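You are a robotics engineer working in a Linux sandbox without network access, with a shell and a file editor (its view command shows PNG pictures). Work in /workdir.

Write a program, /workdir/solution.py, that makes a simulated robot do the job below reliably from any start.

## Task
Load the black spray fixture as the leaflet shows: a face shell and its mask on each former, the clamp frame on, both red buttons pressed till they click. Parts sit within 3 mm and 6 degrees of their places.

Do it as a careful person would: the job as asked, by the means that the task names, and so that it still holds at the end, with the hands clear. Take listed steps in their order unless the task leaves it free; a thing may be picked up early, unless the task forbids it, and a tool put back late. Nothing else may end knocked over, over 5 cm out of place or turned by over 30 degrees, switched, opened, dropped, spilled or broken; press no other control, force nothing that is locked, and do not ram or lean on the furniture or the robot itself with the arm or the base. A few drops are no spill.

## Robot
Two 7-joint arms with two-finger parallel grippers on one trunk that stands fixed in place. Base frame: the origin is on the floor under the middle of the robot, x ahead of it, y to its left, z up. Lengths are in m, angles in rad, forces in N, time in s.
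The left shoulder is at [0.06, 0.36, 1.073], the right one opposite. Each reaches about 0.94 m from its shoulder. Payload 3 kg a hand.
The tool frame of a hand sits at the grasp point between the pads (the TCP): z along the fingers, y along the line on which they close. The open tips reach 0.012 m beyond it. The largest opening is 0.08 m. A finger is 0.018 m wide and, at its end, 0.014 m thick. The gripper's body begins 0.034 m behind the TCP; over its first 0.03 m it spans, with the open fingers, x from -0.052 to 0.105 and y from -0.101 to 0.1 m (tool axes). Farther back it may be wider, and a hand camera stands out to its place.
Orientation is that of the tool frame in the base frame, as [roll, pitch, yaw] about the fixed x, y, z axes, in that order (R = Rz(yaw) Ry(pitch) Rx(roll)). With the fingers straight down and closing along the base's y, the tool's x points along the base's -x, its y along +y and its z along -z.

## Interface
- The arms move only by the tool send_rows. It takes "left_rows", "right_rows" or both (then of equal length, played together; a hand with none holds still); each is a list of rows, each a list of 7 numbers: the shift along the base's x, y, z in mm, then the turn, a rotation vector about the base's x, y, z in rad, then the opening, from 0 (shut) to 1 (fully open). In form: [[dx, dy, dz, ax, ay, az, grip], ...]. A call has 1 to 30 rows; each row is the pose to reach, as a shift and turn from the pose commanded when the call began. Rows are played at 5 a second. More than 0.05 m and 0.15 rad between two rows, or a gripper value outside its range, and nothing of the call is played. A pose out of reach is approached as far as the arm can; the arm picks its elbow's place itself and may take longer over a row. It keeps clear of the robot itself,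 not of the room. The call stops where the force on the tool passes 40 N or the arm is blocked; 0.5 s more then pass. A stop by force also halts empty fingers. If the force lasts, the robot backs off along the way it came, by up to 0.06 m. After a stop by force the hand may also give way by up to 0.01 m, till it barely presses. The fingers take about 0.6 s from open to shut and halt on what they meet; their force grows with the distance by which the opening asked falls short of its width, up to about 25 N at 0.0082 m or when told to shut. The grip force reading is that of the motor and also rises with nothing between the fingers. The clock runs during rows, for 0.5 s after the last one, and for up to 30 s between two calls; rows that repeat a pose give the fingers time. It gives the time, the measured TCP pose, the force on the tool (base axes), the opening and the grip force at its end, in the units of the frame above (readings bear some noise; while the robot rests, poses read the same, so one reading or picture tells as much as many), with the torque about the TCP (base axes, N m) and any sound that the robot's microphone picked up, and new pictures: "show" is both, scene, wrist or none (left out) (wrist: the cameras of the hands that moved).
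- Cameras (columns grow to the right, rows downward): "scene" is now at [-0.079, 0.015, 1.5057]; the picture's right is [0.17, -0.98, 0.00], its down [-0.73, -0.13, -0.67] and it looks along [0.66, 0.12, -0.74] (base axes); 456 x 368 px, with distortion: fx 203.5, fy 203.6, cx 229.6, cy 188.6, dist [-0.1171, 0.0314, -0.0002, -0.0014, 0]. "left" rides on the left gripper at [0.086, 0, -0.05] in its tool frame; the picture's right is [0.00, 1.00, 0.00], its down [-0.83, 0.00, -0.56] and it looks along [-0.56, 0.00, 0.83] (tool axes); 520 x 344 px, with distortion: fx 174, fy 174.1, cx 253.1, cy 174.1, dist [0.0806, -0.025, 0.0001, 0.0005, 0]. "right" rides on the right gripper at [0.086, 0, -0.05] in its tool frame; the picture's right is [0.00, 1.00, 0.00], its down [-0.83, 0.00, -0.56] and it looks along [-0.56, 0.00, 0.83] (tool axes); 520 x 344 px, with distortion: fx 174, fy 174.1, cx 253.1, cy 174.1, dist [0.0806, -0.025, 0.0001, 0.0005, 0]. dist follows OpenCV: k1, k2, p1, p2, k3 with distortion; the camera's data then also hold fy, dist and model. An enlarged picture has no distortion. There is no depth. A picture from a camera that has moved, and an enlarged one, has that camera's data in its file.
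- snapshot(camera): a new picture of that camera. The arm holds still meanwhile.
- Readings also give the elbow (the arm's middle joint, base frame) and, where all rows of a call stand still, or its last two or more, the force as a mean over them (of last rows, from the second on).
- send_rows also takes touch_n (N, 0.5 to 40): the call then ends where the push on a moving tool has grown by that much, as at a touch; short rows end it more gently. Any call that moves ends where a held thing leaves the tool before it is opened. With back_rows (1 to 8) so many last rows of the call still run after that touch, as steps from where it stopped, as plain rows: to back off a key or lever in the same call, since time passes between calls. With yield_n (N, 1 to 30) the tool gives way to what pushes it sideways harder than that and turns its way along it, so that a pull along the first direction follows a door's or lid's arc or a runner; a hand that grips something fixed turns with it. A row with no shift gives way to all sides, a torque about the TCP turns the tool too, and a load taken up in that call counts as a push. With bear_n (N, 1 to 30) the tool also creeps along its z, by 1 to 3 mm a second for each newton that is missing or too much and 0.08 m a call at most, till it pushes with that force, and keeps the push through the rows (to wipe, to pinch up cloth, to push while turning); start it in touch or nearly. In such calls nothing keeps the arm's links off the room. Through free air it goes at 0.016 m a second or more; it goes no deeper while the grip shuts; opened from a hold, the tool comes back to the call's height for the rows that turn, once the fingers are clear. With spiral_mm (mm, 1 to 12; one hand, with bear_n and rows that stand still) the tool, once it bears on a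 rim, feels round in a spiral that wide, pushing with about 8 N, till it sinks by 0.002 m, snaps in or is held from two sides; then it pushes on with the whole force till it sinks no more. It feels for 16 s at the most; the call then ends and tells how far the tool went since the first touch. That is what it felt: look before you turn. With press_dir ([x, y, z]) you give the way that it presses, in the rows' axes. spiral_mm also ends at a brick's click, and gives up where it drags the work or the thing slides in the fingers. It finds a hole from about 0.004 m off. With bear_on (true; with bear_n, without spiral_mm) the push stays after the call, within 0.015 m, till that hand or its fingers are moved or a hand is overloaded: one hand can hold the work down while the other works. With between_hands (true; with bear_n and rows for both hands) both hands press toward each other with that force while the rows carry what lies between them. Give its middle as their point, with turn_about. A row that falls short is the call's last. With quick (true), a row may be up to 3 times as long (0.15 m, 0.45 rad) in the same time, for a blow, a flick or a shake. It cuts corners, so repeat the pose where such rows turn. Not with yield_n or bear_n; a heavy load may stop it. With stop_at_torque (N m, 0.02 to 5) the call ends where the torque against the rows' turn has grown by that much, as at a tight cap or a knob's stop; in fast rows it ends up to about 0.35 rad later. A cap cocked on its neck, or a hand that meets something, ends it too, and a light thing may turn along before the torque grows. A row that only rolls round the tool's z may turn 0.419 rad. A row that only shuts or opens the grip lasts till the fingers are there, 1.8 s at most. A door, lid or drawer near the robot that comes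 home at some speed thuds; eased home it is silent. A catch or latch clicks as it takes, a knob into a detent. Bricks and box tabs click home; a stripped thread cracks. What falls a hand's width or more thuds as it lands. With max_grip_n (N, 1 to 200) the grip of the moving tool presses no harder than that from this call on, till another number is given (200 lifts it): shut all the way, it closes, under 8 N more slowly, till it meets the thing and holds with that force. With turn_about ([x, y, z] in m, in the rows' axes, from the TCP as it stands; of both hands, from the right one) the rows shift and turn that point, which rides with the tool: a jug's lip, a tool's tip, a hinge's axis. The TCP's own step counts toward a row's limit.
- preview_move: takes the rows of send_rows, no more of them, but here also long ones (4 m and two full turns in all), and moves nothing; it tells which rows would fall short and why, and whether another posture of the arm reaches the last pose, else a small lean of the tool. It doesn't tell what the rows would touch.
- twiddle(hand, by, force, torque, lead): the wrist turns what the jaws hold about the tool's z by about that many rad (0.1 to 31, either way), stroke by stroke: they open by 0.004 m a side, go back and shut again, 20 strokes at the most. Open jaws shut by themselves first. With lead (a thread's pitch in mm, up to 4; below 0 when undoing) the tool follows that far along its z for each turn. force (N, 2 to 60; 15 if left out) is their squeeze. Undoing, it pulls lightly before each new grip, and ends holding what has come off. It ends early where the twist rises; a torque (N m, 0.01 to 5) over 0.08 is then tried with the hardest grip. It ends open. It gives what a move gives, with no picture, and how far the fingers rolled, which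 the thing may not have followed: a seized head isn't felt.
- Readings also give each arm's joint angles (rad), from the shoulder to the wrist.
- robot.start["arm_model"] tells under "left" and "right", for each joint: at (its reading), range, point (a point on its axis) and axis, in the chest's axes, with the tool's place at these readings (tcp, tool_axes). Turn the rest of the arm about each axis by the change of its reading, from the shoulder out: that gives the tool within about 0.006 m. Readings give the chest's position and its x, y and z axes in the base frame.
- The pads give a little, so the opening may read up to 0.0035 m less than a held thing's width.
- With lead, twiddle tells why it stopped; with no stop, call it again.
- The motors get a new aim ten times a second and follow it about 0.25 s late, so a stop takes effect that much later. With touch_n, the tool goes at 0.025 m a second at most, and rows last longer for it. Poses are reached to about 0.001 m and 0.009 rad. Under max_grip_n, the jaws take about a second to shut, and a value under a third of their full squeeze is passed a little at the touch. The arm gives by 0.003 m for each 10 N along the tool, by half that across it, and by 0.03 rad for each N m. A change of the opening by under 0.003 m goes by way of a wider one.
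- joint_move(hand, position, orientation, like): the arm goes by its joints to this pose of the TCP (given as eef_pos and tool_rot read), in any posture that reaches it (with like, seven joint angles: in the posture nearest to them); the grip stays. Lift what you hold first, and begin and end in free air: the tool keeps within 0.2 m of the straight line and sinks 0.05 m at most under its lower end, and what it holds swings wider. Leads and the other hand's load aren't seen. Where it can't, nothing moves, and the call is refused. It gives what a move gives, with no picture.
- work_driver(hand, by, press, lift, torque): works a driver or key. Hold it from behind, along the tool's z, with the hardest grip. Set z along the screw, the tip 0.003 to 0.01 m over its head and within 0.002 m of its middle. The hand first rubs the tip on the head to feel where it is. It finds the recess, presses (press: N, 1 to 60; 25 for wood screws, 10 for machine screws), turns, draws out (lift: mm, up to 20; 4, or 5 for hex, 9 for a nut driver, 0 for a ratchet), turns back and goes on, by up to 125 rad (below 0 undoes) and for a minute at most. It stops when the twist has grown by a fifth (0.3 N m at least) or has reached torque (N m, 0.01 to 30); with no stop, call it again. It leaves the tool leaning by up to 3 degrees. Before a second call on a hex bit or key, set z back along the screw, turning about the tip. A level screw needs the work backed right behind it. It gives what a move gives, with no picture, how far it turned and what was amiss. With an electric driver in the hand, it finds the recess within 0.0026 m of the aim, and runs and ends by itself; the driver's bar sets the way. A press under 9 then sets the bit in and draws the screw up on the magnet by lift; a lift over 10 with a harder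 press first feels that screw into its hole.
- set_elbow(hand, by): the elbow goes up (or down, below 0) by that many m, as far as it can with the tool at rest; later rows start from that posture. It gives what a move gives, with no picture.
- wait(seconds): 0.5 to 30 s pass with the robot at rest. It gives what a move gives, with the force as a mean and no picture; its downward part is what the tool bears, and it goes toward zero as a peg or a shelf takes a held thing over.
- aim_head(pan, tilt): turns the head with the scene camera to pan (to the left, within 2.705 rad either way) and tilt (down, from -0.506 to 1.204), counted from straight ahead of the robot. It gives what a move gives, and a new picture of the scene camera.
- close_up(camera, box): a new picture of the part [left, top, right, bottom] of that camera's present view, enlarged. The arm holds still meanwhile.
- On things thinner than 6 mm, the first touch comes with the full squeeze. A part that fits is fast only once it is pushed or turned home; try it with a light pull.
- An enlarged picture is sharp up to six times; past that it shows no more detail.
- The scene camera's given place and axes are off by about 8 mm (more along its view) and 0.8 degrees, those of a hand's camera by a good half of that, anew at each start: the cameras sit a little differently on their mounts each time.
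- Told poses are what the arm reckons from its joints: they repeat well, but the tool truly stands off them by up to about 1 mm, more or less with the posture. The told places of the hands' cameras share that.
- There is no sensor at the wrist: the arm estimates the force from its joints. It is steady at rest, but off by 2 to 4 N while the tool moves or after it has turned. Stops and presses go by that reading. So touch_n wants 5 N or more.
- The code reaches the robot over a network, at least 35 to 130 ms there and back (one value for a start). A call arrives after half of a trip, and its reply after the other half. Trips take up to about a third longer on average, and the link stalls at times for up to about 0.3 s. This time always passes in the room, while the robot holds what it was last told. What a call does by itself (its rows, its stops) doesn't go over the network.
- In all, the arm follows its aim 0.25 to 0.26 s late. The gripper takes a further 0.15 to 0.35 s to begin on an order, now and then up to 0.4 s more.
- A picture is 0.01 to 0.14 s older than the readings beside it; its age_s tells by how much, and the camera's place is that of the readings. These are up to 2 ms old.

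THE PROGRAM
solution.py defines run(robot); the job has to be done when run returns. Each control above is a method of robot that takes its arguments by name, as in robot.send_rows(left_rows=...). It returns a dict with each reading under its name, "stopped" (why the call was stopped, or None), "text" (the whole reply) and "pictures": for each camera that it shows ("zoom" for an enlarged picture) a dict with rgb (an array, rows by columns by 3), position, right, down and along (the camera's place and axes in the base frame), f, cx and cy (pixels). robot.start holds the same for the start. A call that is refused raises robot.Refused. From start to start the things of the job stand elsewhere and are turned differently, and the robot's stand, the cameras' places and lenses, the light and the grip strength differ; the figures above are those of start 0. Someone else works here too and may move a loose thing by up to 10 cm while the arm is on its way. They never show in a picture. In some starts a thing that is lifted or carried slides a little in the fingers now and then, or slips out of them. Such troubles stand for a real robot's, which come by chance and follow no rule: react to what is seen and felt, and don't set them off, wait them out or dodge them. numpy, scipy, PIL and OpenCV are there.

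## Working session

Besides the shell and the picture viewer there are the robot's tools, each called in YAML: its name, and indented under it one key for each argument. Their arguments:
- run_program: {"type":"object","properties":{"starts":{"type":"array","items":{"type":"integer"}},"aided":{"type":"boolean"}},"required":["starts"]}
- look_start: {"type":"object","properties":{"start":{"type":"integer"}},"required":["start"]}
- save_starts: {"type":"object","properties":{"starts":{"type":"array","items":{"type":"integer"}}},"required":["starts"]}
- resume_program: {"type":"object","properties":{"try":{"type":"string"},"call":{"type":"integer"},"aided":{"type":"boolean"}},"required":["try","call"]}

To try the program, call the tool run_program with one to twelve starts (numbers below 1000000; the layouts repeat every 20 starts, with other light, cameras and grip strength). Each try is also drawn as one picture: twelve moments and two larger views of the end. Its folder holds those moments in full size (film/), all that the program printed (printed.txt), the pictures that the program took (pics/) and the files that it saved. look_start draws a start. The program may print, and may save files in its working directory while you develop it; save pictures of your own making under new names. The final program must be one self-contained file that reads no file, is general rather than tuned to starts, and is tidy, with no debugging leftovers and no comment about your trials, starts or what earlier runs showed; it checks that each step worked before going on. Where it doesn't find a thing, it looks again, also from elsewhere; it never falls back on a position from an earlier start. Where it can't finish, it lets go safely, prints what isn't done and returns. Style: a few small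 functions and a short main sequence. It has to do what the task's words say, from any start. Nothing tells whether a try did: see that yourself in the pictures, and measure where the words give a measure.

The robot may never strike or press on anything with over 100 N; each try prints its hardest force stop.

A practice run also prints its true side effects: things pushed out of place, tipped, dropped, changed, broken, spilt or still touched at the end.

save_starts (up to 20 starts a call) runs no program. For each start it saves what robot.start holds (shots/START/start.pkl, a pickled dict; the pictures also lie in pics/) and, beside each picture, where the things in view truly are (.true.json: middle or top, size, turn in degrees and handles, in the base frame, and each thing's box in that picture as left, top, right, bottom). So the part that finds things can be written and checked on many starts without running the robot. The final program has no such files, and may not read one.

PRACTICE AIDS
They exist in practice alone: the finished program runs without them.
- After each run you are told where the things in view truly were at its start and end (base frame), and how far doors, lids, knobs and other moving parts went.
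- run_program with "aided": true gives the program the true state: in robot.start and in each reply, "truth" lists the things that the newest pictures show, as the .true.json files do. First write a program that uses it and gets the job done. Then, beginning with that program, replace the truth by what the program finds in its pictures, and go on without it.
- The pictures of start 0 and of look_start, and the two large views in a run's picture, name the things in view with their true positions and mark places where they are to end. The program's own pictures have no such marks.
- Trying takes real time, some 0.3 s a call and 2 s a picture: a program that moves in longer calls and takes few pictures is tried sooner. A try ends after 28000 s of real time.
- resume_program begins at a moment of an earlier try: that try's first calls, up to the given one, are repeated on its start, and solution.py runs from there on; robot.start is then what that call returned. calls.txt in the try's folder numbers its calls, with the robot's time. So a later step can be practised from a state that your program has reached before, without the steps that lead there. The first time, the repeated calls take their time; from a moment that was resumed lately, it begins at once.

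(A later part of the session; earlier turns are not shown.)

```bash
cd /workdir/dev; cat src/a_shapes.py src/b_vision.py
```

```text
"""Load the spray fixture: face shells, masks, clamp frame and the two red buttons.

Things are found by fitting the edges of their shapes to pictures. A held part and the
fixture are measured in the same picture, so camera and arm errors cancel when it is seated.

Frames: z is up in all of them. The fixture's origin is the middle of its plate's top, with x
toward the formers' brows and y along the row. A seated part has the fixture's axes and its
origin at its foot. A hand's origin is the TCP, with y along the jaws and the camera at -x.
"""
from dataclasses import dataclass, replace
from functools import lru_cache, partial
from itertools import product

import cv2
import numpy as np
from numpy.linalg import inv, norm
from scipy.ndimage import gaussian_filter1d, maximum_filter
from scipy.spatial import ConvexHull
from scipy.spatial.transform import Rotation

MM = 0.001


class Trouble(Exception):
    """A step did not work."""


# ---------------------------------------------------------------- poses

def pose(place=(0, 0, 0), yaw=0.0, tilt=(0, 0)):
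    T = np.eye(4)
    T[:3, :3] = (Rotation.from_rotvec([*tilt, 0]) * Rotation.from_rotvec([0, 0, yaw])).as_matrix()
    T[:3, 3] = place
    return T


def nudge(v):
    """The pose for a shift v[:3] and a rotation vector v[3:]."""
    T = pose(v[:3])
    T[:3, :3] = Rotation.from_rotvec(v[3:6]).as_matrix()
    return T


def raised(T, height):
    return pose((0, 0, height)) @ T


def backed(T, distance):
    return T @ pose((0, 0, distance))


def apply(T, points):
    return np.asarray(points) @ T[:3, :3].T + T[:3, 3]


def unit(v):
    return v / (norm(v, axis=-1, keepdims=True) + 1e-12)


def wrap(angle):
    return (angle + np.pi) % (2 * np.pi) - np.pi


def yaw_of(T):
    return np.arctan2(T[1, 0] - T[0, 1], T[0, 0] + T[1, 1])


def tilt_of(T):
    return Rotation.from_matrix((T @ pose(yaw=-yaw_of(T)))[:3, :3]).as_rotvec()[:2]


def apart(A, B):
    return norm(A[:2, 3] - B[:2, 3])


# ---------------------------------------------------------------- shapes (drawn in mm)

def circle(r, x=0, y=0):
    a = np.linspace(0, 2 * np.pi, 24, endpoint=False)
    return np.c_[x + r * np.cos(a), y + r * np.sin(a)]


def rect(xs, ys):
    (x0, x1), (y0, y1) = sorted(xs), sorted(ys)
    return np.array([[x0, y0], [x1, y0], [x1, y1], [x0, y1]], float)


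def face(r, y=0):
    """The outline of formers and shells: a triangle with corners of radius r."""
    side = np.pi / 2 + CHEEK
    corners = ((11.5, 9.7, 0, side), (-13.5, 0, side, 2 * np.pi - side), (11.5, -9.7, -side, 0))
    return np.array([(cx + r * np.cos(a), y + cy + r * np.sin(a))
                     for cx, cy, a0, a1 in corners for a in np.linspace(a0, a1, 7)])


def loft(*layers):
    """A convex solid through outlines at rising heights; a single layer is a drawn line."""
    return np.array([np.c_[outline, np.full(len(outline), z)] for outline, z in layers]) * MM


def prism(outline, z0, z1):
    return loft((outline, z0), (outline, z1))


def peg(r, x, y, height, chamfer, rise):
    return loft((circle(r, x, y), 0), (circle(r, x, y), height - rise), (circle(r - chamfer, x, y), height))


class Shape:
    """Convex solids, and bold and faint lines on them, with sample points along all their edges."""

    def __init__(self, solids, lines=(), faint=(), step=2 * MM):
        edges, pieces = [], [*solids, *lines, *faint]
        for number, S in enumerate(pieces):
            after, up = np.roll(S, -1, 1), np.broadcast_to([0, 0, 1.0], S[:1].shape)
            side = unit(np.cross(after[:-1] - S[:-1] + after[1:] - S[1:], S[1:] - S[:-1]))
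            faces = np.concatenate([-up, side, up])
            for group in ((S, after, faces[:-1], faces[1:]), (S[:-1], S[1:], side, np.roll(side, 1, 1))):
                edges.append(np.insert(np.concatenate(group, 2).reshape(-1, 12), 12, number, 1))
        edges = np.vstack(edges)
        length = norm(edges[:, 3:6] - edges[:, :3], axis=1)
        count = np.ceil(length / step).astype(int).clip(1)
        along = np.concatenate([(np.arange(n) + 0.5) / n for n in count])[:, None]
        a, b, self.face1, self.face2, owner = np.split(np.repeat(edges, count, 0), [3, 6, 9, 12], 1)
        self.points, self.tangent, self.owner = a + along * (b - a), unit(b - a), owner[:, 0].astype(int)
        boldness = np.repeat((1, 3, 0.6), (len(solids), len(lines), len(faint)))
        self.weight = np.repeat(length / count, count) * boldness[self.owner]
        self.sharp = (self.face1 * self.face2).sum(1) < 0.86
        self.corners = np.vstack([S.reshape(-1, 3) for S in solids])
        self.middle = (self.corners.min(0) + self.corners.max(0)) / 2
        self.half, self.radius = self.corners[:, :2].max(0), norm(self.corners[:, :2], axis=1).max()
        middles = np.array([S.mean((0, 1)) for S in pieces])[self.owner]
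        self.inside = (0.6 * self.points + 0.4 * middles)[self.owner < len(solids)]
        self.hulls = [np.unique(ConvexHull(S.reshape(-1, 3)).equations.round(6), axis=0) for S in solids]

    def hides(self, eye, points, owner=-1):
        """Which points lie behind one of the solids (other than their owner), seen from the eye."""
        hidden = np.zeros(len(points), bool)
        for number, H in enumerate(self.hulls):
            start, end = (p @ H[:, :3].T + H[:, 3] + 0.1 * MM for p in (eye, points))
            cross = start / (start - end + 1e-15)
            enter = np.where(start > end, cross, 0).max(1).clip(0)
            leave = np.where(start <= end, cross, 1).min(1).clip(None, 1)
            hidden |= (enter < leave) & (owner != number)
        return hidden

    def seen(self, eye):
        """The samples on creases and on the silhouette that the eye sees."""
        front1, front2 = ((f * (eye - self.points)).sum(1) > 0 for f in (self.face1, self.face2))
        i = np.flatnonzero((front1 != front2) | (front1 & self.sharp))
        return i[~self.hides(eye, self.points[i], self.owner[i])]

    def moved(self, A, B):
        """The longest way that a corner goes from pose A to pose B."""
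        return norm(apply(A, self.corners) - apply(B, self.corners), axis=1).max()

    def gap(self, points):
        """How far the nearest of these points is outside the solids, at least."""
        beyond = np.maximum(points - self.corners.max(0), self.corners.min(0) - points).max(1)
        near = points[beyond < 30 * MM]
        return min((near @ H[:, :3].T + H[:, 3]).max(1).min() for H in self.hulls) if len(near) else beyond.min()


CHEEK = np.arctan2(9.7, 25)            # slant of a shell's sides
FORMERS = (102, 34, -34, -102)         # y of the formers, from the left
POSTS = (152, -152)
BOTH = (1, -1)

FIXTURE = Shape(
    [prism(rect((-54.8, 54.8), (-169.6, 169.6)), -12, 0)]
    + [loft((face(9.5, y), 0), (face(9.5, y), 6.4), (face(7, y), 10.2)) for y in FORMERS]
    + [peg(r, x, y, 30, 1.2, 2.5) for y in FORMERS for r, x in ((4.1, 41), (2.7, -41))]
    + [peg(4, 0, y, 45, 1.3, 1.7) for y in POSTS])
BOOTH = Shape(       # the fume booth's near side, with its controls
    [prism(rect((0, 428), (0, 90)), 0, 310)],
    [np.array([[(x, *point) for point in circle(r, y, z)]]) * MM
     for x, r, y, z in ((-16, 15, 43, 235), (-16, 15, 49, 148), (-16, 10, 43, 70))], step=6 * MM)
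LEAFLET = Shape(
    [loft((rect((0, 193), (-210, 210)), 0), (rect((144, 147), (-210, 210)), 265))],
    [np.array([[(0.48 * v - 1, y, 0.88 * v) for v, y in rect(vs, (y0, y0 + 100))]]) * MM
     for vs in ((6, 139), (139, 271)) for y0 in (-200, -100, 0, 100)], step=8 * MM)


@lru_cache(None)
def hand_shape(opening_mm, bulk=False):
    """Fingers, gripper body and wrist; its bulk also takes in the camera and the ways that the fingertips go."""
    half, solids = opening_mm / 2, []
    for s in BOTH:
        tip, knee, root = (rect((-w, w), (s * (half + a), s * (half + b)))
                           for w, a, b in ((9, -3.5 * bulk, 14.5), (10, 8, 15), (10.5, 12, 26.5)))
        solids += [prism(tip, -12, 36 if bulk else 7), loft((knee, 7), (root, 26)), prism(root, 26, 36)]
    solids += [loft((rect((-20, 20), (-101, 101)), 34), (rect((-32, 32), (-103, 103)), 125)),
               prism(rect((27, 52), (-17, 17)), 44, 90), prism(circle(52), 125, 300)]
    return Shape(solids + bulk * [prism(rect((-107, -68), (-16, 16)), 34, 75)], step=3 * MM)


def hand_bulk(opening):
    return hand_shape(round(opening / MM), True)


def mask_shape(holes):
    solids = [prism(rect((-33.9, 33.9), (-26.1, 26.1)), 13.6, 14.8)]
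    solids += [loft(*((rect((-30, 30), (s * 24.8, s * y)), z) for y, z in ((26.3, 2.5), (26.3, 13.7), (25.8, 14.65))))
               for s in BOTH]
    solids += [prism(circle(8, s * 41), 0, 22) for s in BOTH]
    bores = [loft((circle(r, x), z)) for r, x in ((4.3, 41), (2.9, -41)) for z in (0, 22)]
    return Shape(solids, bores + [loft((hole, z)) for hole in holes for z in (13.6, 14.8)])


def tray_shape(dx, dy):
    """The rim and the paper liner of a tray with these half sizes."""
    def wall(half, length, axes):
        return [loft(*((rect((s * (half - a), s * (half - b)), (8 - length, length - 8))[::axes, ::axes], z)
                       for a, b, z in ((7, 7.6, 2), (0, 5, 14)))) for s in BOTH]

    return Shape(wall(dx, dy, 1) + wall(dy, dx, -1), [loft((rect((16 - dx, dx - 16), (16 - dy, dy - 16)), 4))], step=4 * MM)


SEATING, MOVING, FLIPPING = range(3)      # what a grasp is good for
SQUARE, FLAT = np.pi / 2, (0, np.pi)
LEANS = np.arange(-7, 9) * np.pi / 8


@dataclass(eq=False)
class Grasp:
    pose: np.ndarray       # of the hand, in the part's frame
    width: float
    use: int
    flaw: float


def grasps(spots, z, waist, width, flaw=0.0, leans=LEANS, roll=0.0):
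    """Grasps at (x, y, yaw) with the TCP at height z, each both ways round. At the waist's height
    they lean about the line of the jaws, and roll either way across it."""
    found = []
    for (x, y, yaw), flip, lean, askew in product(spots, FLAT, leans, {roll, -roll}):
        hand = pose(np.array([x, y, waist]) * MM, yaw + flip) @ pose(tilt=(0, lean)) @ pose(tilt=(askew, 0))
        use = MOVING if roll or flaw > 6 or 0.3 < abs(lean) < 3 else FLIPPING if lean > 3 else SEATING
        found.append(Grasp(backed(hand, (z - waist) * MM), width * MM, use, flaw + 5 * (use == MOVING) + 2 * abs(np.sin(lean))))
    return found


TUMBLES = ((0, 0), (np.pi, 0), *((t * np.cos(way), t * np.sin(way)) for t in (0.5, SQUARE, 2.6) for way in np.arange(6) * np.pi / 3))


@dataclass(eq=False)
class Kind:
    name: str
    count: int
    shape: Shape
    colour: tuple          # logarithms of red and of blue over green
    symmetry: int = 1      # turns about z that leave it the same
    lies_at: float = 0     # usual height of its foot over the bench when loose
    seat: float = 0        # height of its foot over the fixture's plate when seated
    stroke: float = 0      # way from meeting its pins, former or posts down to the seat
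    tumbles: tuple = TUMBLES[:1]     # tilts in which it is hunted for
    grasps: tuple = ()


CHEEKS = [(6.4, -s * 2, s * CHEEK) for s in BOTH]
SHELL_SPANS = ((CHEEKS, 43, 0), ([(-1, 0, SQUARE)], 50, 0.5), ([(11.5, 0, 0)], 44, 3),
               ([(-1, s * 4.8, SQUARE + s * CHEEK) for s in BOTH], 51.5, 3))
SHELL = Kind(
    "face shell", 4,
    Shape([loft(*((face(r), z) for r, z in ((12.4, 0), (12.4, 13.2), (11.6, 15.3), (10.2, 16.5), (8, 17))))],
          [loft((face(10.4), 0))], [loft((face(12.4), 13.2))]),
    colour=(0, 0), lies_at=4 * MM, stroke=10 * MM, tumbles=TUMBLES,
    grasps=[grasp for spots, width, flaw in SHELL_SPANS
            for z, more, leans, roll in ((16, 0, LEANS, 0), (23, 2, FLAT, 0), (26.5, 6.5, FLAT, 0), (13, 4, FLAT, 0.35))
            for grasp in grasps(spots, z, 8.5, width + 8 * roll, flaw + more, leans, roll)]
    + grasps([(3, 0, k * np.pi / 6) for k in range(6)], 25.5, 8.5, 17, 5, [0], SQUARE))
ENDS = [(0, s * 19.5, SQUARE) for s in BOTH]
BOSSES = [(s * 41, 0, k * np.pi / 8) for s in BOTH for k in range(8)]
EYE_MASK = Kind(
    "brass eye mask", 2, mask_shape([circle(5.9, 9, s * 9) for s in BOTH]),
    colour=(0.17, -0.85), lies_at=4 * MM, seat=4.3 * MM, stroke=25.7 * MM, tumbles=TUMBLES,
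    grasps=grasps(ENDS, 19, 12.5, 68, 0, (*LEANS, -0.2, 0.2)) + grasps(ENDS, 23, 14, 68, 3, (0, -0.2, 0.2))
    + grasps([(0, 0, 0)], 17, 10, 52.6, 0.5) + grasps(BOSSES, 28, 12.5, 16, 7, FLAT) + grasps(BOSSES, 30.3, 27, 16, 7, (-0.5, -0.25, 0.25, 0.5)))
MOUTH_MASK = replace(EYE_MASK, name="steel mouth mask", shape=mask_shape([circle(8.5, -10)]), colour=(0, 0))
RAILS = [(s * 26.8, 0, SQUARE) for s in BOTH]
FRAME = Kind(
    "clamp frame", 1,
    Shape([prism(rect((s * 22.6, s * 31), (-139.7, 139.7)), 0, 14) for s in BOTH]
          + [prism(rect((-22.6, 22.6), (s * 132, s * 139.7)), 0, 14) for s in BOTH]
          + [prism(circle(13, 0, y), 0, 14) for y in POSTS],
          [loft((circle(4.35, 0, y), 14)) for y in POSTS]),
    colour=(-0.38, 0.33), symmetry=2, lies_at=12 * MM, seat=19 * MM, stroke=26 * MM, tumbles=[(0, t) for t in (0, 0.5, 1, 1.5)],
    grasps=grasps([(0, 0, SQUARE)], 15, 7, 62, 0, [0]) + grasps(RAILS, 15, 7, 8.4, 1, [0])
    + grasps([(0, s * 20, SQUARE) for s in BOTH], 19, 7, 62, 3, [0])
    + grasps(RAILS, 11, 7, 13, 2, [0], 0.5) + grasps(RAILS, 9, 7, 14, 2, [0], SQUARE))
SPOKES = [(0, 0, k * np.pi / 8) for k in range(8)]
BUTTON = Kind(
    "red button", 2, Shape([peg(12, 0, 0, 22, 3, 3)], [loft((circle(4.3), 0))]),
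    colour=(1.15, 0.08), symmetry=16, seat=34.5 * MM, stroke=10.5 * MM, tumbles=[(t, 0) for t in (0, 0.5, SQUARE, 2.6, np.pi)],
    grasps=grasps(SPOKES, 18, 11, 24) + grasps(SPOKES, 24, 11, 24, 3))
TRAYS = [Kind("tray", 1, tray_shape(*half), colour=(0.05, -1.15), symmetry=2) for half in ((130, 95), (95, 77.5))]
KINDS = (*TRAYS, SHELL, EYE_MASK, MOUTH_MASK, FRAME, BUTTON)

# What the leaflet shows, in its order: each part with the y of its place on the fixture.
STEPS = ([(SHELL, y) for y in FORMERS] + [(EYE_MASK, y) for y in FORMERS[:2]]
         + [(MOUTH_MASK, y) for y in FORMERS[2:]] + [(FRAME, 0)] + [(BUTTON, y) for y in POSTS])


# ---------------------------------------------------------------- seeing

WIDTHS = (2, 1.4, 1, 0.7, 0.5, 0.35, 0.25)


class View:
    """A picture with its camera's corrected pose, and the (shape, camera from shape) in the way."""

    def __init__(self, picture, correction=np.eye(4), blockers=()):
        self.rgb = picture["rgb"].astype(np.float32)
        self.size = np.array(self.rgb.shape[1::-1])
        self.f, self.centre = picture["f"], np.array([picture["cx"], picture["cy"]])
        self.dist = picture.get("dist", (0, 0))[:2]
        self.told = pose(picture["position"])
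        axes = np.array([picture[k] for k in ("right", "down", "along")]).T
        self.told[:3, :3] = Rotation.from_matrix(axes).as_matrix()
        self.pose, self.blockers = self.told @ correction, list(blockers)
        self.heed = np.ones((*self.rgb.shape[:2], 1), np.float32)

    def pixels(self, points):
        """Where points given in the camera's frame show."""
        xy = points[..., :2] / np.maximum(points[..., 2:], 1e-4)
        r2 = np.minimum((xy ** 2).sum(-1, keepdims=True), 3.5)
        return xy * (1 + self.dist[0] * r2 + self.dist[1] * r2 ** 2) * self.f + self.centre

    def in_sight(self, points, others):
        """Which points, given in the camera's frame, neither the blockers nor these other things hide."""
        things = [*self.blockers, *((shape, inv(self.pose) @ T) for shape, T in others)]
        return sum((shape.hides(inv(T)[:3, 3], apply(inv(T), points)) for shape, T in things), np.zeros(len(points))) == 0

    def project(self, shape, T, most, others=()):
        """Evenly spread visible edge samples of a shape at T (camera from shape): index, pixel, direction."""
        i = shape.seen(inv(T)[:3, 3])
        uv = self.pixels(apply(T, shape.points[i]))
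        i = i[((uv > 3) & (uv < self.size - 4)).all(1)]
        run = np.cumsum(shape.weight[i])
        if len(i):
            i = i[np.searchsorted(run, np.linspace(0, run[-1], min(most, len(i)), endpoint=False))]
        i = i[self.in_sight(apply(T, shape.points[i]), others)]
        uv = self.pixels(apply(T, shape.points[i]))
        return i, uv, unit(self.pixels(apply(T, shape.points[i] + 0.1 * MM * shape.tangent[i])) - uv)

    def ignore(self, things):
        """Pay no heed to the edges of known things."""
        for shape, T in things:
            T = inv(self.pose) @ T
            for uv in self.project(shape, T, 3000)[1]:
                cv2.circle(self.heed, tuple(uv.round().astype(int)), int(2.5 * MM * self.f / norm(T[:3, 3])) + 1, 0, -1)

    def compare(self, earlier):
        """Pay no heed to what is as it was in an earlier view."""
        now, then = (np.log(cv2.GaussianBlur(view.rgb, (0, 0), 2) + 12) for view in (self, earlier))
        change = norm(now - then - np.median(now - then, (0, 1)), axis=2, keepdims=True)
        self.heed[maximum_filter(change, 5) < 0.12] = 0

    def colour(self, shape, T, others):
        """The logarithms of red and of blue over green where a shape shows."""
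        points = apply(inv(self.pose) @ T, shape.inside)
        uv = self.pixels(points[self.in_sight(points, others)])
        uv = uv[((uv > 0) & (uv < self.size - 1)).all(1)]
        if not len(uv):
            return np.full(2, np.inf)
        red, green, blue = np.log(sample(self.rgb, uv[None])[0] + 6).T
        return np.median([red - green, blue - green], axis=1)


def sample(image, uv):
    flat = uv.reshape(len(uv), -1, 2).astype(np.float32)
    return cv2.remap(image, flat, None, cv2.INTER_LINEAR).reshape(*uv.shape[:-1], -1)


def doubled(direction):
    dx, dy = direction.T
    return np.c_[dx * dx - dy * dy, 2 * dx * dy]


@lru_cache(8)
def edge_field(view, blur):
    """Per pixel the edge's direction as (cos, sin) of twice its angle, of length 1 where it is clear."""
    smooth = cv2.GaussianBlur(view.rgb, (0, 0), blur)
    gx, gy = (cv2.Sobel(smooth, cv2.CV_32F, k, 1 - k) * blur / 8 for k in (1, 0))
    faint = (0.015 * (smooth.mean(2) + 12)) ** 2
    field = np.dstack([(gy * gy - gx * gx).sum(2), (-2 * gx * gy).sum(2)])
    return view.heed * field / ((gx * gx + gy * gy).sum(2) + faint)[..., None]


def search(view, shape, around, span, step, yaws, keep=1, tumble=np.eye(4)):
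    """The poses within span (x, y) of a pose where the shape's edges best match an enlarged picture."""
    T, turns = inv(view.pose) @ around, [pose(yaw=yaw) @ tumble for yaw in yaws]
    field = edge_field(view, max(0.8, 0.5 * step * view.f / T[2, 3]))
    grid = np.stack(np.meshgrid(*(np.arange(-s, s + step, step) for s in span), 0), -1)[:, :, 0]
    lens = np.array([[view.f, 0, view.centre[0]], [0, view.f, view.centre[1]], [0, 0, 1]])
    shifts = (lens @ T[:3, :3] @ grid.reshape(-1, 3).T).astype(np.float32)
    scores = np.zeros((len(yaws), shifts.shape[1]))
    for score, turn in zip(scores, turns):
        i, _, direction = view.project(shape, T @ turn, 90)
        if len(i) > 15:
            points = (lens @ apply(T @ turn, shape.points[i]).T).astype(np.float32)
            u, v, w = (np.add.outer(shift, point) for shift, point in zip(shifts, points))
            met = cv2.remap(field, u / w, v / w, cv2.INTER_NEAREST)
            score[:] = met.reshape(len(u), -1) @ doubled(direction).ravel().astype(np.float32) / len(i)
    best = scores.max(0).reshape(grid.shape[:2])
    peaks = np.flatnonzero(best == cv2.dilate(best, np.ones((9, 9))))
    peaks = peaks[np.argsort(-best.ravel()[peaks])][:keep]
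    return [(best.flat[k], around @ pose(grid.reshape(-1, 3)[k]) @ turns[scores[:, k].argmax()]) for k in peaks]


def edges_across(view, uv, direction, reach):
    """Offsets (pixels) and strengths (0 to 1) of the edges met along each sample's normal."""
    steps, normal = np.arange(-reach - 3, reach + 4), direction[:, ::-1] * [1, -1]
    grid = (uv[:, None, None] + steps[:, None, None] * normal[:, None, None]
            + np.arange(-3, 4, 1.5)[:, None] * direction[:, None, None])
    profile = sample(view.rgb, grid.clip(0, view.size - 1)).mean(2)
    slope = norm(gaussian_filter1d(profile, 0.9, 1, order=1), axis=2)
    before, here, after = slope[:, 2:-4], slope[:, 3:-3], slope[:, 4:-2]
    offset = steps[3:-3] + np.clip(0.5 * (before - after) / (before - 2 * here + after - 1e-9), -0.5, 0.5)
    contrast = here / (profile[:, 3:-3].mean(2) + 12)
    return offset, ((here > before) & (here >= after)) * contrast ** 2 / (contrast ** 2 + 0.025 ** 2)


def fit(shape, views, placed, sigma, widths=WIDTHS, others=()):
    """Find the x, within about sigma of 0, for which placed(x) (camera from shape, for each view)
    lays the shape on the pictures' edges. Edges count within the falling widths (mm).
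    Also gives the share of the shape's edges that were found."""
    x, prior = np.zeros(len(sigma)), np.diag(np.array(sigma) ** -2.0)
    for width in np.array(widths) * MM:
        moved, rows = [placed(x + d) for d in 1e-5 * np.eye(len(x))], []
        for k, (view, T) in enumerate(zip(views, placed(x))):
            i, uv, direction = view.project(shape, T, 600, others)
            if len(i) > 10:
                scale = apply(T, shape.points[i])[:, 2:] / view.f
                normal = direction[:, ::-1] * [1, -1] * scale
                slopes = [((view.pixels(apply(m[k], shape.points[i])) - uv) * normal).sum(1) / 1e-5 for m in moved]
                offset, strength = edges_across(view, uv, direction, int(np.clip(2.5 * width / scale.mean(), 4, 50)))
                rows.append((np.transpose(slopes), offset * scale, strength, np.maximum(width, 0.7 * scale)))
        if not rows:
            return x, 0.0
        dx = np.zeros(len(x))
        for _ in range(8):
            H, g, found = prior.copy(), -prior @ x, []
            for J, offset, strength, spread in rows:
                pull = strength * np.exp(-0.5 * ((offset - (J @ dx)[:, None]) / spread) ** 2)
                total = pull.sum(1)
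                found.append(total / (total + 0.2))
                weighted = J.T * found[-1] / spread[:, 0] ** 2 * min(0.25, 12 / len(J))
                H, g = H + weighted @ J, g + weighted @ ((pull * offset).sum(1) / (total + 1e-9))
            dx = np.linalg.solve(H, g)
        x = x + dx
    return x, np.concatenate(found).mean()


def locate(shape, views, guess, sigma, widths=WIDTHS, others=()):
    """Refine a pose; sigma is its doubt across and along z (m) and in tilt and yaw (rad)."""
    x, found = fit(shape, views, lambda x: [inv(v.pose) @ guess @ nudge(x) for v in views],
                   np.repeat(sigma, (2, 1, 2, 1)), widths, others)
    return guess @ nudge(x), found


def match(view, shape, T, others=(), blur=0.5 * MM):
    """How well the picture's edges run along those of the shape at T, up to 1."""
    T = inv(view.pose) @ T
    i, uv, direction = view.project(shape, T, 400, others)
    if len(i) < 15:
        return 0.0
    field = edge_field(view, max(1.0, round(2 * blur * view.f / T[2, 3]) / 2))
    return (sample(field, uv[None])[0] * doubled(direction)).sum(1).mean()


def zoom(robot, name, wide, points, correction, blockers=()):
    """An enlarged view of these points; wide is the camera's whole view as it stands."""
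    uv = wide.pixels(apply(inv(wide.pose), points)).clip(0, wide.size)
    middle = (uv.min(0) + uv.max(0)) / 2
    half = np.clip(np.ptp(uv, axis=0) / 2 + 2, wide.size / 12, wide.size / 2)
    middle = middle.clip(half, wide.size - half)
    box = [int(v) for v in (*(middle - half), *(middle + half))]
    return View(robot.close_up(camera=name, box=box)["pictures"]["zoom"], correction, blockers)


def patch(T, dx, dy, dz=25 * MM):
    """The corners of a box that stands on a pose."""
    return apply(T, [(s * dx, t * dy, z) for s in BOTH for t in BOTH for z in (0, dz)])
```

```bash
cd /workdir/dev; cat src/c_arm.py src/d_bench.py
```

```text
# ---------------------------------------------------------------- arms

FULL_OPENING = 0.08
WRIST_RISE, WRIST_SETBACK, ARM_REACH = 0.207, 0.088, 0.705


class Arm:
    """One arm, with its hand's measured pose (at), the opening asked of its jaws, and its camera."""

    def __init__(self, robot, side):
        self.robot, self.side = robot, side
        model = robot.start["arm_model"][side]
        self.shoulder = np.add(robot.start["chest position"], model["point"][0])
        self.roll_range = np.sort(np.multiply(model["range"][6], np.sign(model["axis"][6][2])))
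        self.opening, self.clicks = FULL_OPENING, 0
        self.read(robot.start)
        self.wide = View(robot.start["pictures"][side])
        self.mount, self.correction = inv(self.at) @ self.wide.told, np.eye(4)

    def read(self, reply):
        self.at = pose(reply[self.side + "_eef_pos"])
        self.at[:3, :3] = Rotation.from_euler("xyz", reply[self.side + "_tool_rot"]).as_matrix() * [-1, 1, -1]
        self.width, self.force = reply[self.side + "_gripper_width"], np.array(reply[self.side + "_ft_force"])
        self.reply = reply
        self.clicks += any(sound in reply["text"] for sound in ("click", "snap")) - ("pop" in reply["text"])

    def roll(self, T):
        """The bearing of a pose from the shoulder, and the wrist's roll that it needs."""
        dx, dy, _ = T[:3, 3] - self.shoulder
        bearing, middle = np.arctan2(dy, dx), self.roll_range.mean()
        return bearing, middle + wrap(yaw_of(T) - bearing - middle)

    def roll_margin(self, T):
        return np.ptp(self.roll_range) / 2 - abs(self.roll(T)[1] - self.roll_range.mean())

    def stretch(self, T):
        """The distance from the shoulder to the wrist."""
        dx, dy, dz = apply(T, (0, 0, WRIST_RISE)) - self.shoulder
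        return np.hypot(np.hypot(dx, dy) - WRIST_SETBACK, dz)

    def reaches(self, T):
        return 0.24 < self.stretch(T) < ARM_REACH and self.roll_margin(T) > -0.25 and T[2, 2] > 0.6

    def path(self, start, goals, step):
        """Poses at most a step apart that lead through the goals, turning the way the wrist can."""
        stops = [np.r_[T[:3, 3], sum(self.roll(T)), tilt_of(T)] for T in (start, *goals)]
        poses = []
        for a, b in zip(stops, stops[1:]):
            count = int(max(norm((b - a)[:3]) / step, norm((b - a)[3:]) / 0.13)) + 1
            poses += [pose(v[:3], v[3], v[4:]) for v in np.linspace(a, b, count + 1)[1:]]
        return poses

    def send(self, poses, **options):
        """Play the poses as rows; tells whether the hand got to the last one."""
        rows = [[*((T - self.at)[:3, 3] / MM), *Rotation.from_matrix(T[:3, :3] @ self.at[:3, :3].T).as_rotvec(),
                 self.opening / FULL_OPENING] for T in poses]
        self.read(self.robot.send_rows(**{self.side + "_rows": np.array(rows).tolist()}, **options))
        return not self.reply["stopped"] and norm((self.at - poses[-1])[:3, 3]) < 10 * MM

    def move(self, *goals, step=0.035, **options):
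        """Go through the goals; False if the move was stopped or keeps falling short."""
        poses = self.path(self.at, goals, step)
        for first in range(0, len(poses), 22):
            leg = poses[first:first + 22]
            if not self.send(leg, **options):
                if self.reply["stopped"] or not self.send(self.path(self.at, leg[-1:], step)[:22], **options):
                    return False
        return True

    def go(self, *goals, **options):
        if not self.move(*goals, **options):
            raise Trouble(f"the {self.side} arm was stopped ({self.reply['stopped']})")

    def settle(self, goal, radius):
        """Go to a nearby pose, taking up what the joints fall short by at this radius round the hand."""
        for _ in range(5):
            self.go(goal, step=4 * MM, touch_n=12)
            miss = inv(self.at) @ goal
            if norm(miss[:2, 3]) + abs(yaw_of(miss)) * radius < 0.9 * MM:
                return

    def jaws(self, opening):
        self.opening = min(opening, FULL_OPENING)
        self.move(self.at)

    def raise_elbow(self):
        self.read(self.robot.set_elbow(hand=self.side, by=0.2))

    def look(self, points):
        """An enlarged view of these points from the hand's camera."""
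        self.wide.pose = self.at @ self.mount @ self.correction
        fingers = (hand_shape(round(self.width / MM)), inv(self.mount @ self.correction))
        return zoom(self.robot, self.side, self.wide, points, self.correction, [fingers])


# ---------------------------------------------------------------- the bench

FIRST_LOOK = pose((0.57, 0.05, 0.762))     # the middle of the arms' common reach, at bench height
CRUISE = FIRST_LOOK[2, 3] + 0.085          # a height of the TCP that clears the loaded fixture


@dataclass(eq=False)
class Part:
    kind: Kind
    pose: np.ndarray
    seated: bool = False


class Bench:
    """The robot and what it knows of the things before it."""

    def __init__(self, robot):
        self.robot = robot
        self.arms = [Arm(robot, "left"), Arm(robot, "right")]
        self.head, self.head_correction = None, np.eye(4)
        self.fixture, self.furniture, self.parts = None, [], []
        self.first = self.latest = ()      # overviews: at the start, and after the last step that worked
        self.hold = None                   # the latest that a hand went for

    def on_bench(self, x, y, height=0.0, yaw=0.0):
        """A pose beside the fixture, at a height over the bench."""
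        return self.fixture @ pose((x, y, height - 12 * MM), yaw)

    def floor(self, T):
        """The height of what lies under a pose: a tray's floor, the mat before the fixture, or the bench."""
        x, y, _ = apply(inv(self.fixture), T[:3, 3])
        in_tray = any((abs(inv(p.pose) @ T)[:2, 3] < p.kind.shape.half).all() for p in self.parts if p.kind in TRAYS)
        return self.on_bench(0, 0, 4 * MM if in_tray else 3 * MM if x < -0.07 and y > -0.19 else 0)[2, 3]

    def places(self, kind, y):
        """The poses in which a part is seated at this y."""
        return [self.fixture @ pose((0, y * MM, kind.seat), 2 * np.pi * k / kind.symmetry) for k in range(kind.symmetry)]

    def sits(self, part, y):
        return any(part.kind.shape.moved(T, part.pose) < 3.5 * MM for T in self.places(part.kind, y))

    def to_do(self):
        return [(kind, y) for kind, y in STEPS if not any(p.seated and p.kind is kind and self.sits(p, y) for p in self.parts)]

    def loose(self, kind):
        return [p for p in self.parts if p.kind is kind and not p.seated]

    def lacks(self, kind):
        return sum(p.kind is kind for p in self.parts) < kind.count

    def things(self, but=None):
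        return [(FIXTURE, self.fixture)] + [(p.kind.shape, p.pose) for p in self.parts if p is not but]

    def seated(self, but=None):
        return [(p.kind.shape, p.pose) for p in self.parts if p.seated and p is not but]

    def overlook(self, points):
        """An enlarged view of these points from the head."""
        self.head.pose = self.head.told @ self.head_correction
        return zoom(self.robot, "scene", self.head, points, self.head_correction)


def clearance(shape, T, things):
    """The room between a shape and the nearest of these things, at least."""
    return min((min(other.gap(apply(inv(where) @ T, shape.points)), shape.gap(apply(inv(T) @ where, other.points)))
                for other, where in things), default=1.0)


def rest_pose(arm):
    return pose(arm.shoulder + (0.27, np.sign(arm.shoulder[1]) * 0.12, 0.05))


def route(bench, arm, goal, height=0.0):
    """The stops on a way to a pose that crosses at no less than this height, clear of booth and leaflet."""
    start, end = (raised(T, max(0, height - T[2, 3])) for T in (arm.at, goal))
    hub = np.array([*(arm.shoulder[:2] * (1, 0.5) + (0.42, 0)), min(start[2, 3], end[2, 3])])
    turned = [[], [pose(end[:3, 3], yaw_of(start))], [pose(start[:3, 3], yaw_of(end))],
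              [pose(hub, yaw_of(start)), pose(hub, yaw_of(end))]]

    def room(via):
        poses = arm.path(start, [*via, end], 0.04)
        if not all(map(arm.reaches, poses[:-1])):
            return -1.0
        return min(20 * MM, *(clearance(hand_bulk(FULL_OPENING), T, bench.furniture) for T in poses))

    return start, *max(turned, key=room), end, goal


def travel(bench, arm, goal):
    """Take the empty hand to a pose, over everything on the bench; beside furniture with the elbow up."""
    if goal[2, 3] < CRUISE + 0.05 and clearance(hand_bulk(FULL_OPENING), goal, bench.furniture) < 0.07:
        arm.go(*route(bench, arm, raised(goal, 0.1), CRUISE))
        arm.raise_elbow()
        arm.go(goal, step=0.02)
    else:
        arm.go(*route(bench, arm, goal, CRUISE))


def is_parked(arm):
    return norm((arm.at - rest_pose(arm))[:3, 3]) < 0.02


def park(bench, *arms):
    for arm in arms:
        if not is_parked(arm):
            travel(bench, arm, pose((0.42, np.sign(arm.shoulder[1]) * 0.27, 1.02)))
            arm.go(rest_pose(arm), step=0.045)
            arm.raise_elbow()


def find_fixture(bench):
    """Turn the head to the bench and find the fixture roughly."""
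    for pan, tilt in ((0.1, 0.83), (0.3, 0.7), (-0.1, 0.95)):
        bench.head = View(bench.robot.aim_head(pan=pan, tilt=tilt)["pictures"]["scene"])
        view = bench.overlook(patch(FIRST_LOOK, 0.25, 0.4))
        guesses = search(view, FIXTURE, FIRST_LOOK, (0.2, 0.25), 4 * MM, np.radians(np.arange(-16, 17, 2)), 3)
        fits = [locate(FIXTURE, [view], T, (0.01, 0.02, 0.02, 0.03), (5, 4, 3, 2, 1.5, 1)) for _, T in guesses]
        T, found = max(fits, key=lambda f: f[1])
        if found > 0.55:
            ray = T[:3, 3] - view.pose[:3, 3]
            bench.fixture = pose(T[:3, 3] + ray * (FIRST_LOOK - T)[2, 3] / ray[2], yaw_of(T))
            return
    raise Trouble("the fixture was not found")


def find_furniture(bench):
    """Find the fume booth and the leaflet, which the hands have to keep clear of."""
    bench.furniture = []
    for shape, around, span, turn in ((BOOTH, bench.on_bench(-0.05, 0.5), (0.15, 0.15), 0),
                                      (LEAFLET, bench.on_bench(0.26, -0.08), (0.14, 0.22), 24)):
        view = bench.overlook(np.vstack([apply(around, shape.corners + c) for c in patch(np.eye(4), *span, 0)]))
        guesses = search(view, shape, around, span, 5 * MM, np.radians(np.arange(-turn, turn + 1, 2)), 3)
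        score = partial(match, view, shape, blur=2 * MM)
        T = max((locate(shape, [view], T, (0.01, 0.001, 0.002, 0.002 + turn / 800), (6, 4, 3, 2))[0] for _, T in guesses), key=score)
        if score(T) < 0.3:
            raise Trouble("the booth or the leaflet was not found")
        bench.furniture.append((shape, T))


def calibrate(bench):
    """View the fixture from several sides to find its pose and how each camera sits on its mount."""
    views, cameras = [], []
    for number, arm in enumerate(bench.arms):
        side = np.sign(arm.shoulder[1])
        for y, yaw, pitch, roll in ((-0.03, 0, 0, 0), (0.05, 1.2, 0, 0), (0.12, 0, 0.4, 0),
                                    (0.05, 0, 0, 0.35), (0.05, -1.2, 0, 0)):
            middle = bench.fixture @ pose((0, y * side, 0))
            travel(bench, arm, middle @ pose((-0.02, 0, 0), yaw * side, (roll * side, pitch)) @ pose((0, 0, 0.135)))
            views.append(arm.look(patch(middle, 0.07, 0.13)))
            cameras.append(number)
            if len(views) == 1:
                yaws = np.radians(np.arange(-4, 5))
                bench.fixture = search(views[0], FIXTURE, bench.fixture, (0.04, 0.04), 2 * MM, yaws)[0][1]
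        park(bench, arm)
    guess, mount = bench.fixture, [5 * MM] * 3 + [0.01] * 3

    def placed(x):
        return [inv(v.told @ nudge(x[6 + 6 * k:])) @ guess @ nudge(x) for v, k in zip(views, cameras)]

    x, found = fit(FIXTURE, views, placed, [0.01] * 3 + [1e-4, 1e-4, 0.02] + 2 * mount,
                   (7, 6, 5, 4, 3, 2, 1.5, 1, 0.7, 0.5, 0.4))
    if found < 0.55:
        raise Trouble("the hand cameras do not show the fixture")
    bench.fixture = guess @ nudge(x)
    for number, arm in enumerate(bench.arms):
        arm.correction = nudge(x[6 + 6 * number:])
    view = bench.overlook(patch(bench.fixture, 0.1, 0.21))
    rough = search(view, FIXTURE, bench.fixture, (0.05, 0.05), 3 * MM, np.radians(np.arange(-3, 4)))[0][1]
    seen, _ = locate(FIXTURE, [view], rough, (0.01, 0.02, 0.02, 0.02), (4, 3, 2, 1.5, 1, 0.7, 0.5))
    bench.head_correction = inv(view.told) @ bench.fixture @ inv(seen) @ view.pose
```

```bash
cd /workdir/dev; cat src/e_parts.py
```

```text
# ---------------------------------------------------------------- finding the parts

TILES = [(x, y) for x in (-0.14, 0.17) for y in (-0.29, 0.01, 0.31)]     # beside the fixture, covering the bench


def middle_of(kind, T):
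    return pose(apply(T, kind.shape.middle))


def around(kind, T, margin):
    """The corners of a box that holds a part, with a margin."""
    return patch(T, *(kind.shape.half + margin))


def has_colour(view, kind, T, others=()):
    return norm(view.colour(kind.shape, T, others) - kind.colour) < 0.45


def likeness(views, kind, T, others=()):
    scores = [match(view, kind.shape, T, others) * has_colour(view, kind, T, others) for view in views]
    return min(np.mean(scores), min(scores) + 0.1)


def is_new(bench, kind, T):
    return all(norm(middle_of(kind, T) - middle_of(kind, p.pose)) > 0.7 * min(kind.shape.half)
               for p in bench.parts if p.kind.name == kind.name)


def scan(view, kind, middle, span, step, keep, tilt=(0, 0)):
    """Scored poses within a span of the middle that have the edges and the colour of a part with this tilt."""
    turn = 2 * np.pi / (kind.symmetry if norm(tilt) in FLAT else 1)
    yaws = np.linspace(0, turn, max(1, int(turn * kind.shape.radius / step / 1.5)), endpoint=False)
    tumble = pose(kind.shape.middle, tilt=tilt) @ pose(-kind.shape.middle)
    return [hit for hit in search(view, kind.shape, middle, (span, span), step, yaws, keep, tumble)
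            if has_colour(view, kind, hit[1])]


def flattened(bench, kind, T):
    """The nearest pose that lies flat, either way up, on what is under it."""
    over, floor = pose(tilt=(np.pi * (T[2, 2] < 0), 0)), bench.on_bench(0, 0)[2, 3] if kind in TRAYS else bench.floor(T)
    return pose((*middle_of(kind, T)[:2, 3], floor + kind.shape.middle[2]), yaw_of(T @ over)) @ over @ pose(-kind.shape.middle)


def resting(bench, kind, T):
    """A seen pose, put flat if it nearly is."""
    flat = flattened(bench, kind, T)
    return flat if kind.shape.moved(T, flat) < 6 * MM else T


def spot(views, kind, guess, span, others=()):
    """The pose of a part within a span of a guess, or None. It keeps the guess's height and tilt if they fit."""
    score = partial(likeness, views, kind, others=others)
    guesses = [guess] + [T for _, T in scan(views[-1], kind, guess, span, 2 * MM, 2)]
    if kind in (EYE_MASK, MOUTH_MASK):
        guesses += [T @ pose(yaw=np.pi) for T in guesses[1:2]]
    level = max((locate(kind.shape, views, T, (5 * MM, 0.3 * MM, 0.007, 0.1), others=others)[0] for T in guesses), key=score)
    free, _ = locate(kind.shape, views, level, (5 * MM, 4 * MM, 0.1, 0.1), others=others)
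    best = free if score(free) > score(level) + 0.1 else level
    return best if score(best) > 0.5 else None


def views_of(bench, arm, kind, points):
    """The hand's view of a part; the frame's ends are out of its sight, so the head looks too."""
    views = [arm.look(points)]
    if kind is FRAME:
        views.append(bench.overlook(points))
        views[1].blockers.append((hand_shape(round(arm.width / MM)), inv(views[1].pose) @ arm.at))
    return views


def hand_view(bench, points, aside=0.0):
    """A view of these points from high above, by the hand that is nearer to them."""
    arm = min(bench.arms, key=lambda a: norm(a.shoulder - points.mean(0)))
    x, y, _ = apply(inv(bench.fixture), points.mean(0))
    over = bench.on_bench(min(x, 0.08), np.clip(y, -0.3, 0.2) + aside, 0.2)
    over[0, 3] = max(over[0, 3], arm.shoulder[0] + 0.32)
    park(bench, *(a for a in bench.arms if a is not arm))
    travel(bench, arm, over)
    return arm.look(points)


def overview(bench, look):
    """Views that cover the bench, each with its middle."""
    park(bench, *bench.arms)
    return [(T, look(patch(T, 0.2, 0.21))) for T in (bench.on_bench(x, y) for x, y in TILES)]


def hints(tiles, kind, tilts):
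    """Distinct rough poses of a part in these views, the likeliest first, each with the view."""
    step, kept = 3 * MM if kind.shape.radius < 0.1 else 4.5 * MM, []
    hits = [(score * (1 - 0.3 * np.sin(norm(tilt))), T, view)       # on its side, a part shows few edges
            for middle, view in tiles if view.heed.sum() > 100 for tilt in tilts
            for score, T in scan(view, kind, raised(middle, kind.lies_at), 0.16, step, 10, tilt)]
    for _, T, view in sorted(hits, key=lambda hit: -hit[0])[:150]:
        if all(kind.shape.moved(T, other) > 2.5 * step for other, _ in kept):
            kept.append((T, view))
    return kept


def confirm(bench, kind, T):
    """Note a loose part if the head sees it close to this pose."""
    if bench.lacks(kind) and is_new(bench, kind, T):
        T = spot([bench.overlook(around(kind, T, 25 * MM))], kind, resting(bench, kind, T), 10 * MM)
        if T is not None and is_new(bench, kind, T):
            bench.parts.append(Part(kind, T))


def survey(bench):
    """Find the parts as they were laid out."""
    bench.first = bench.latest = overview(bench, bench.overlook)
    for kind in KINDS:
        for T, _ in hints(bench.first, kind, [(0, 0)])[:10]:
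            confirm(bench, kind, T)


def slide(views, shape, T, eye):
    """Move a rough pose toward the eye that saw it, to where it best suits other views."""
    ray = unit(eye - T[:3, 3])
    return max((pose(ray * way) @ T for way in np.arange(-12, 80, 4) * MM),
               key=lambda T: sum(match(view, shape, T, blur=1.5 * MM) for view in views))


def variants(kind, T):
    """A pose turned round, turned over and tipped in the ways that leave much the same outline."""
    middle = pose(kind.shape.middle)
    tips = np.array([(0, 0), (1, 0), (-1, 0), (0, 1), (0, -1)]) * 12 * MM / kind.shape.half[::-1]
    return [T @ middle @ pose(yaw=yaw, tilt=(over, 0)) @ pose(tilt=tip) @ inv(middle)
            for yaw, over, tip in product(FLAT[:1 + (kind.symmetry == 1)], FLAT[:1 + (kind is not FRAME)], tips)]


def can_rest(bench, kind, T):
    """Whether a pose is neither inside something nor up in the air."""
    gap = min(shape.gap(apply(inv(where) @ T, kind.shape.points)) for shape, where in bench.things())
    height = apply(T, kind.shape.corners)[:, 2].min() - bench.on_bench(0, 0)[2, 3]
    return min(gap, height) > -3 * MM and (gap < 3 * MM or height < 18 * MM)


def identify(bench, kind, views, guesses):
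    """The pose, grown from rough guesses, in which a part best explains these views; None if there is none."""
    def merit(T):      # a vivid colour tells more, flat is likelier, and an upturned part has an upright one's outline too
        return (likeness(views, kind, T, bench.things()) * (1 + 0.15 * norm(kind.colour)) - 0.2 * (not can_rest(bench, kind, T))
                + 0.03 * (abs(T[2, 2]) > 0.998) + 0.06 * (T[2, 2] < -0.3))

    fits = []
    for least in (0.3, 0.45, 0.66):
        fitted = [locate(kind.shape, views, T, sigma, widths)[0] for T in guesses for sigma, widths in
                  (((4 * MM, 4 * MM, 0.1, 0.2), (3, 2, *WIDTHS)), ((8 * MM, 8 * MM, 1, 1), np.geomspace(5, 0.5, 14)))]
        fits += [(merit(T), T) for T in fitted if is_new(bench, kind, T)]
        score, best = max(fits, key=lambda f: f[0], default=(0, None))
        if score < least:
            return None
        guesses = variants(kind, best)
    return best


def hunt(bench, kind, tiles):
    """Find parts that were moved or fell, however they lie, by two closer views of each likely place."""
    rest = hints(tiles, kind, kind.tumbles)
    for _ in range(5):
        if not rest or not bench.lacks(kind):
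            return
        place = middle_of(kind, rest[0][0])
        here, rest = ([h for h in rest if (apart(middle_of(kind, h[0]), place) < 20 * MM) == near] for near in (True, False))
        views = [hand_view(bench, patch(place, *kind.shape.radius + (0.05, 0.03)), s * 0.11) for s in BOTH]
        T = identify(bench, kind, views, [slide(views, kind.shape, T, view.pose[:3, 3]) for T, view in here[:14]])
        if T is not None:
            bench.parts.append(Part(kind, T))


def review(bench):
    """See that the loose parts are where they were, and hunt for the others: in what has changed
    since the last step, then since the start, then in all that the hands' cameras show."""
    last = [p for p in bench.parts if not p.seated and not (bench.hold and p is bench.hold.part)]
    bench.parts = [p for p in bench.parts if p.seated]
    for part in last:
        confirm(bench, part.kind, part.pose)
    for kind, earlier in product(KINDS, (bench.latest, bench.first, ())):
        if bench.lacks(kind):
            tiles = overview(bench, bench.overlook if earlier else partial(hand_view, bench))
            for (_, view), (_, then) in zip(tiles, earlier):
                view.compare(then)
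            for _, view in tiles:
                view.ignore([] if earlier is bench.latest else bench.things())
            hunt(bench, kind, tiles)


def free_spot(bench, kind):
    """The barest place before the fixture, within reach of both arms."""
    park(bench, *bench.arms)
    spots = [bench.on_bench(x, y, 3 * MM) for x in (-0.13, -0.16, -0.19) for y in np.linspace(-0.16, 0.04, 11)]
    view = bench.overlook(np.vstack([around(kind, T, 40 * MM) for T in spots]))
    edges = norm(edge_field(view, 2.0), axis=2)
    dx, dy = kind.shape.half + 30 * MM
    floor = np.reshape(np.meshgrid(np.linspace(-dx, dx, 40), np.linspace(-dy, dy, 40), 0), (3, -1)).T
    return min(spots, key=lambda T: sample(edges, view.pixels(apply(inv(view.pose) @ T, floor))[None]).mean())
```

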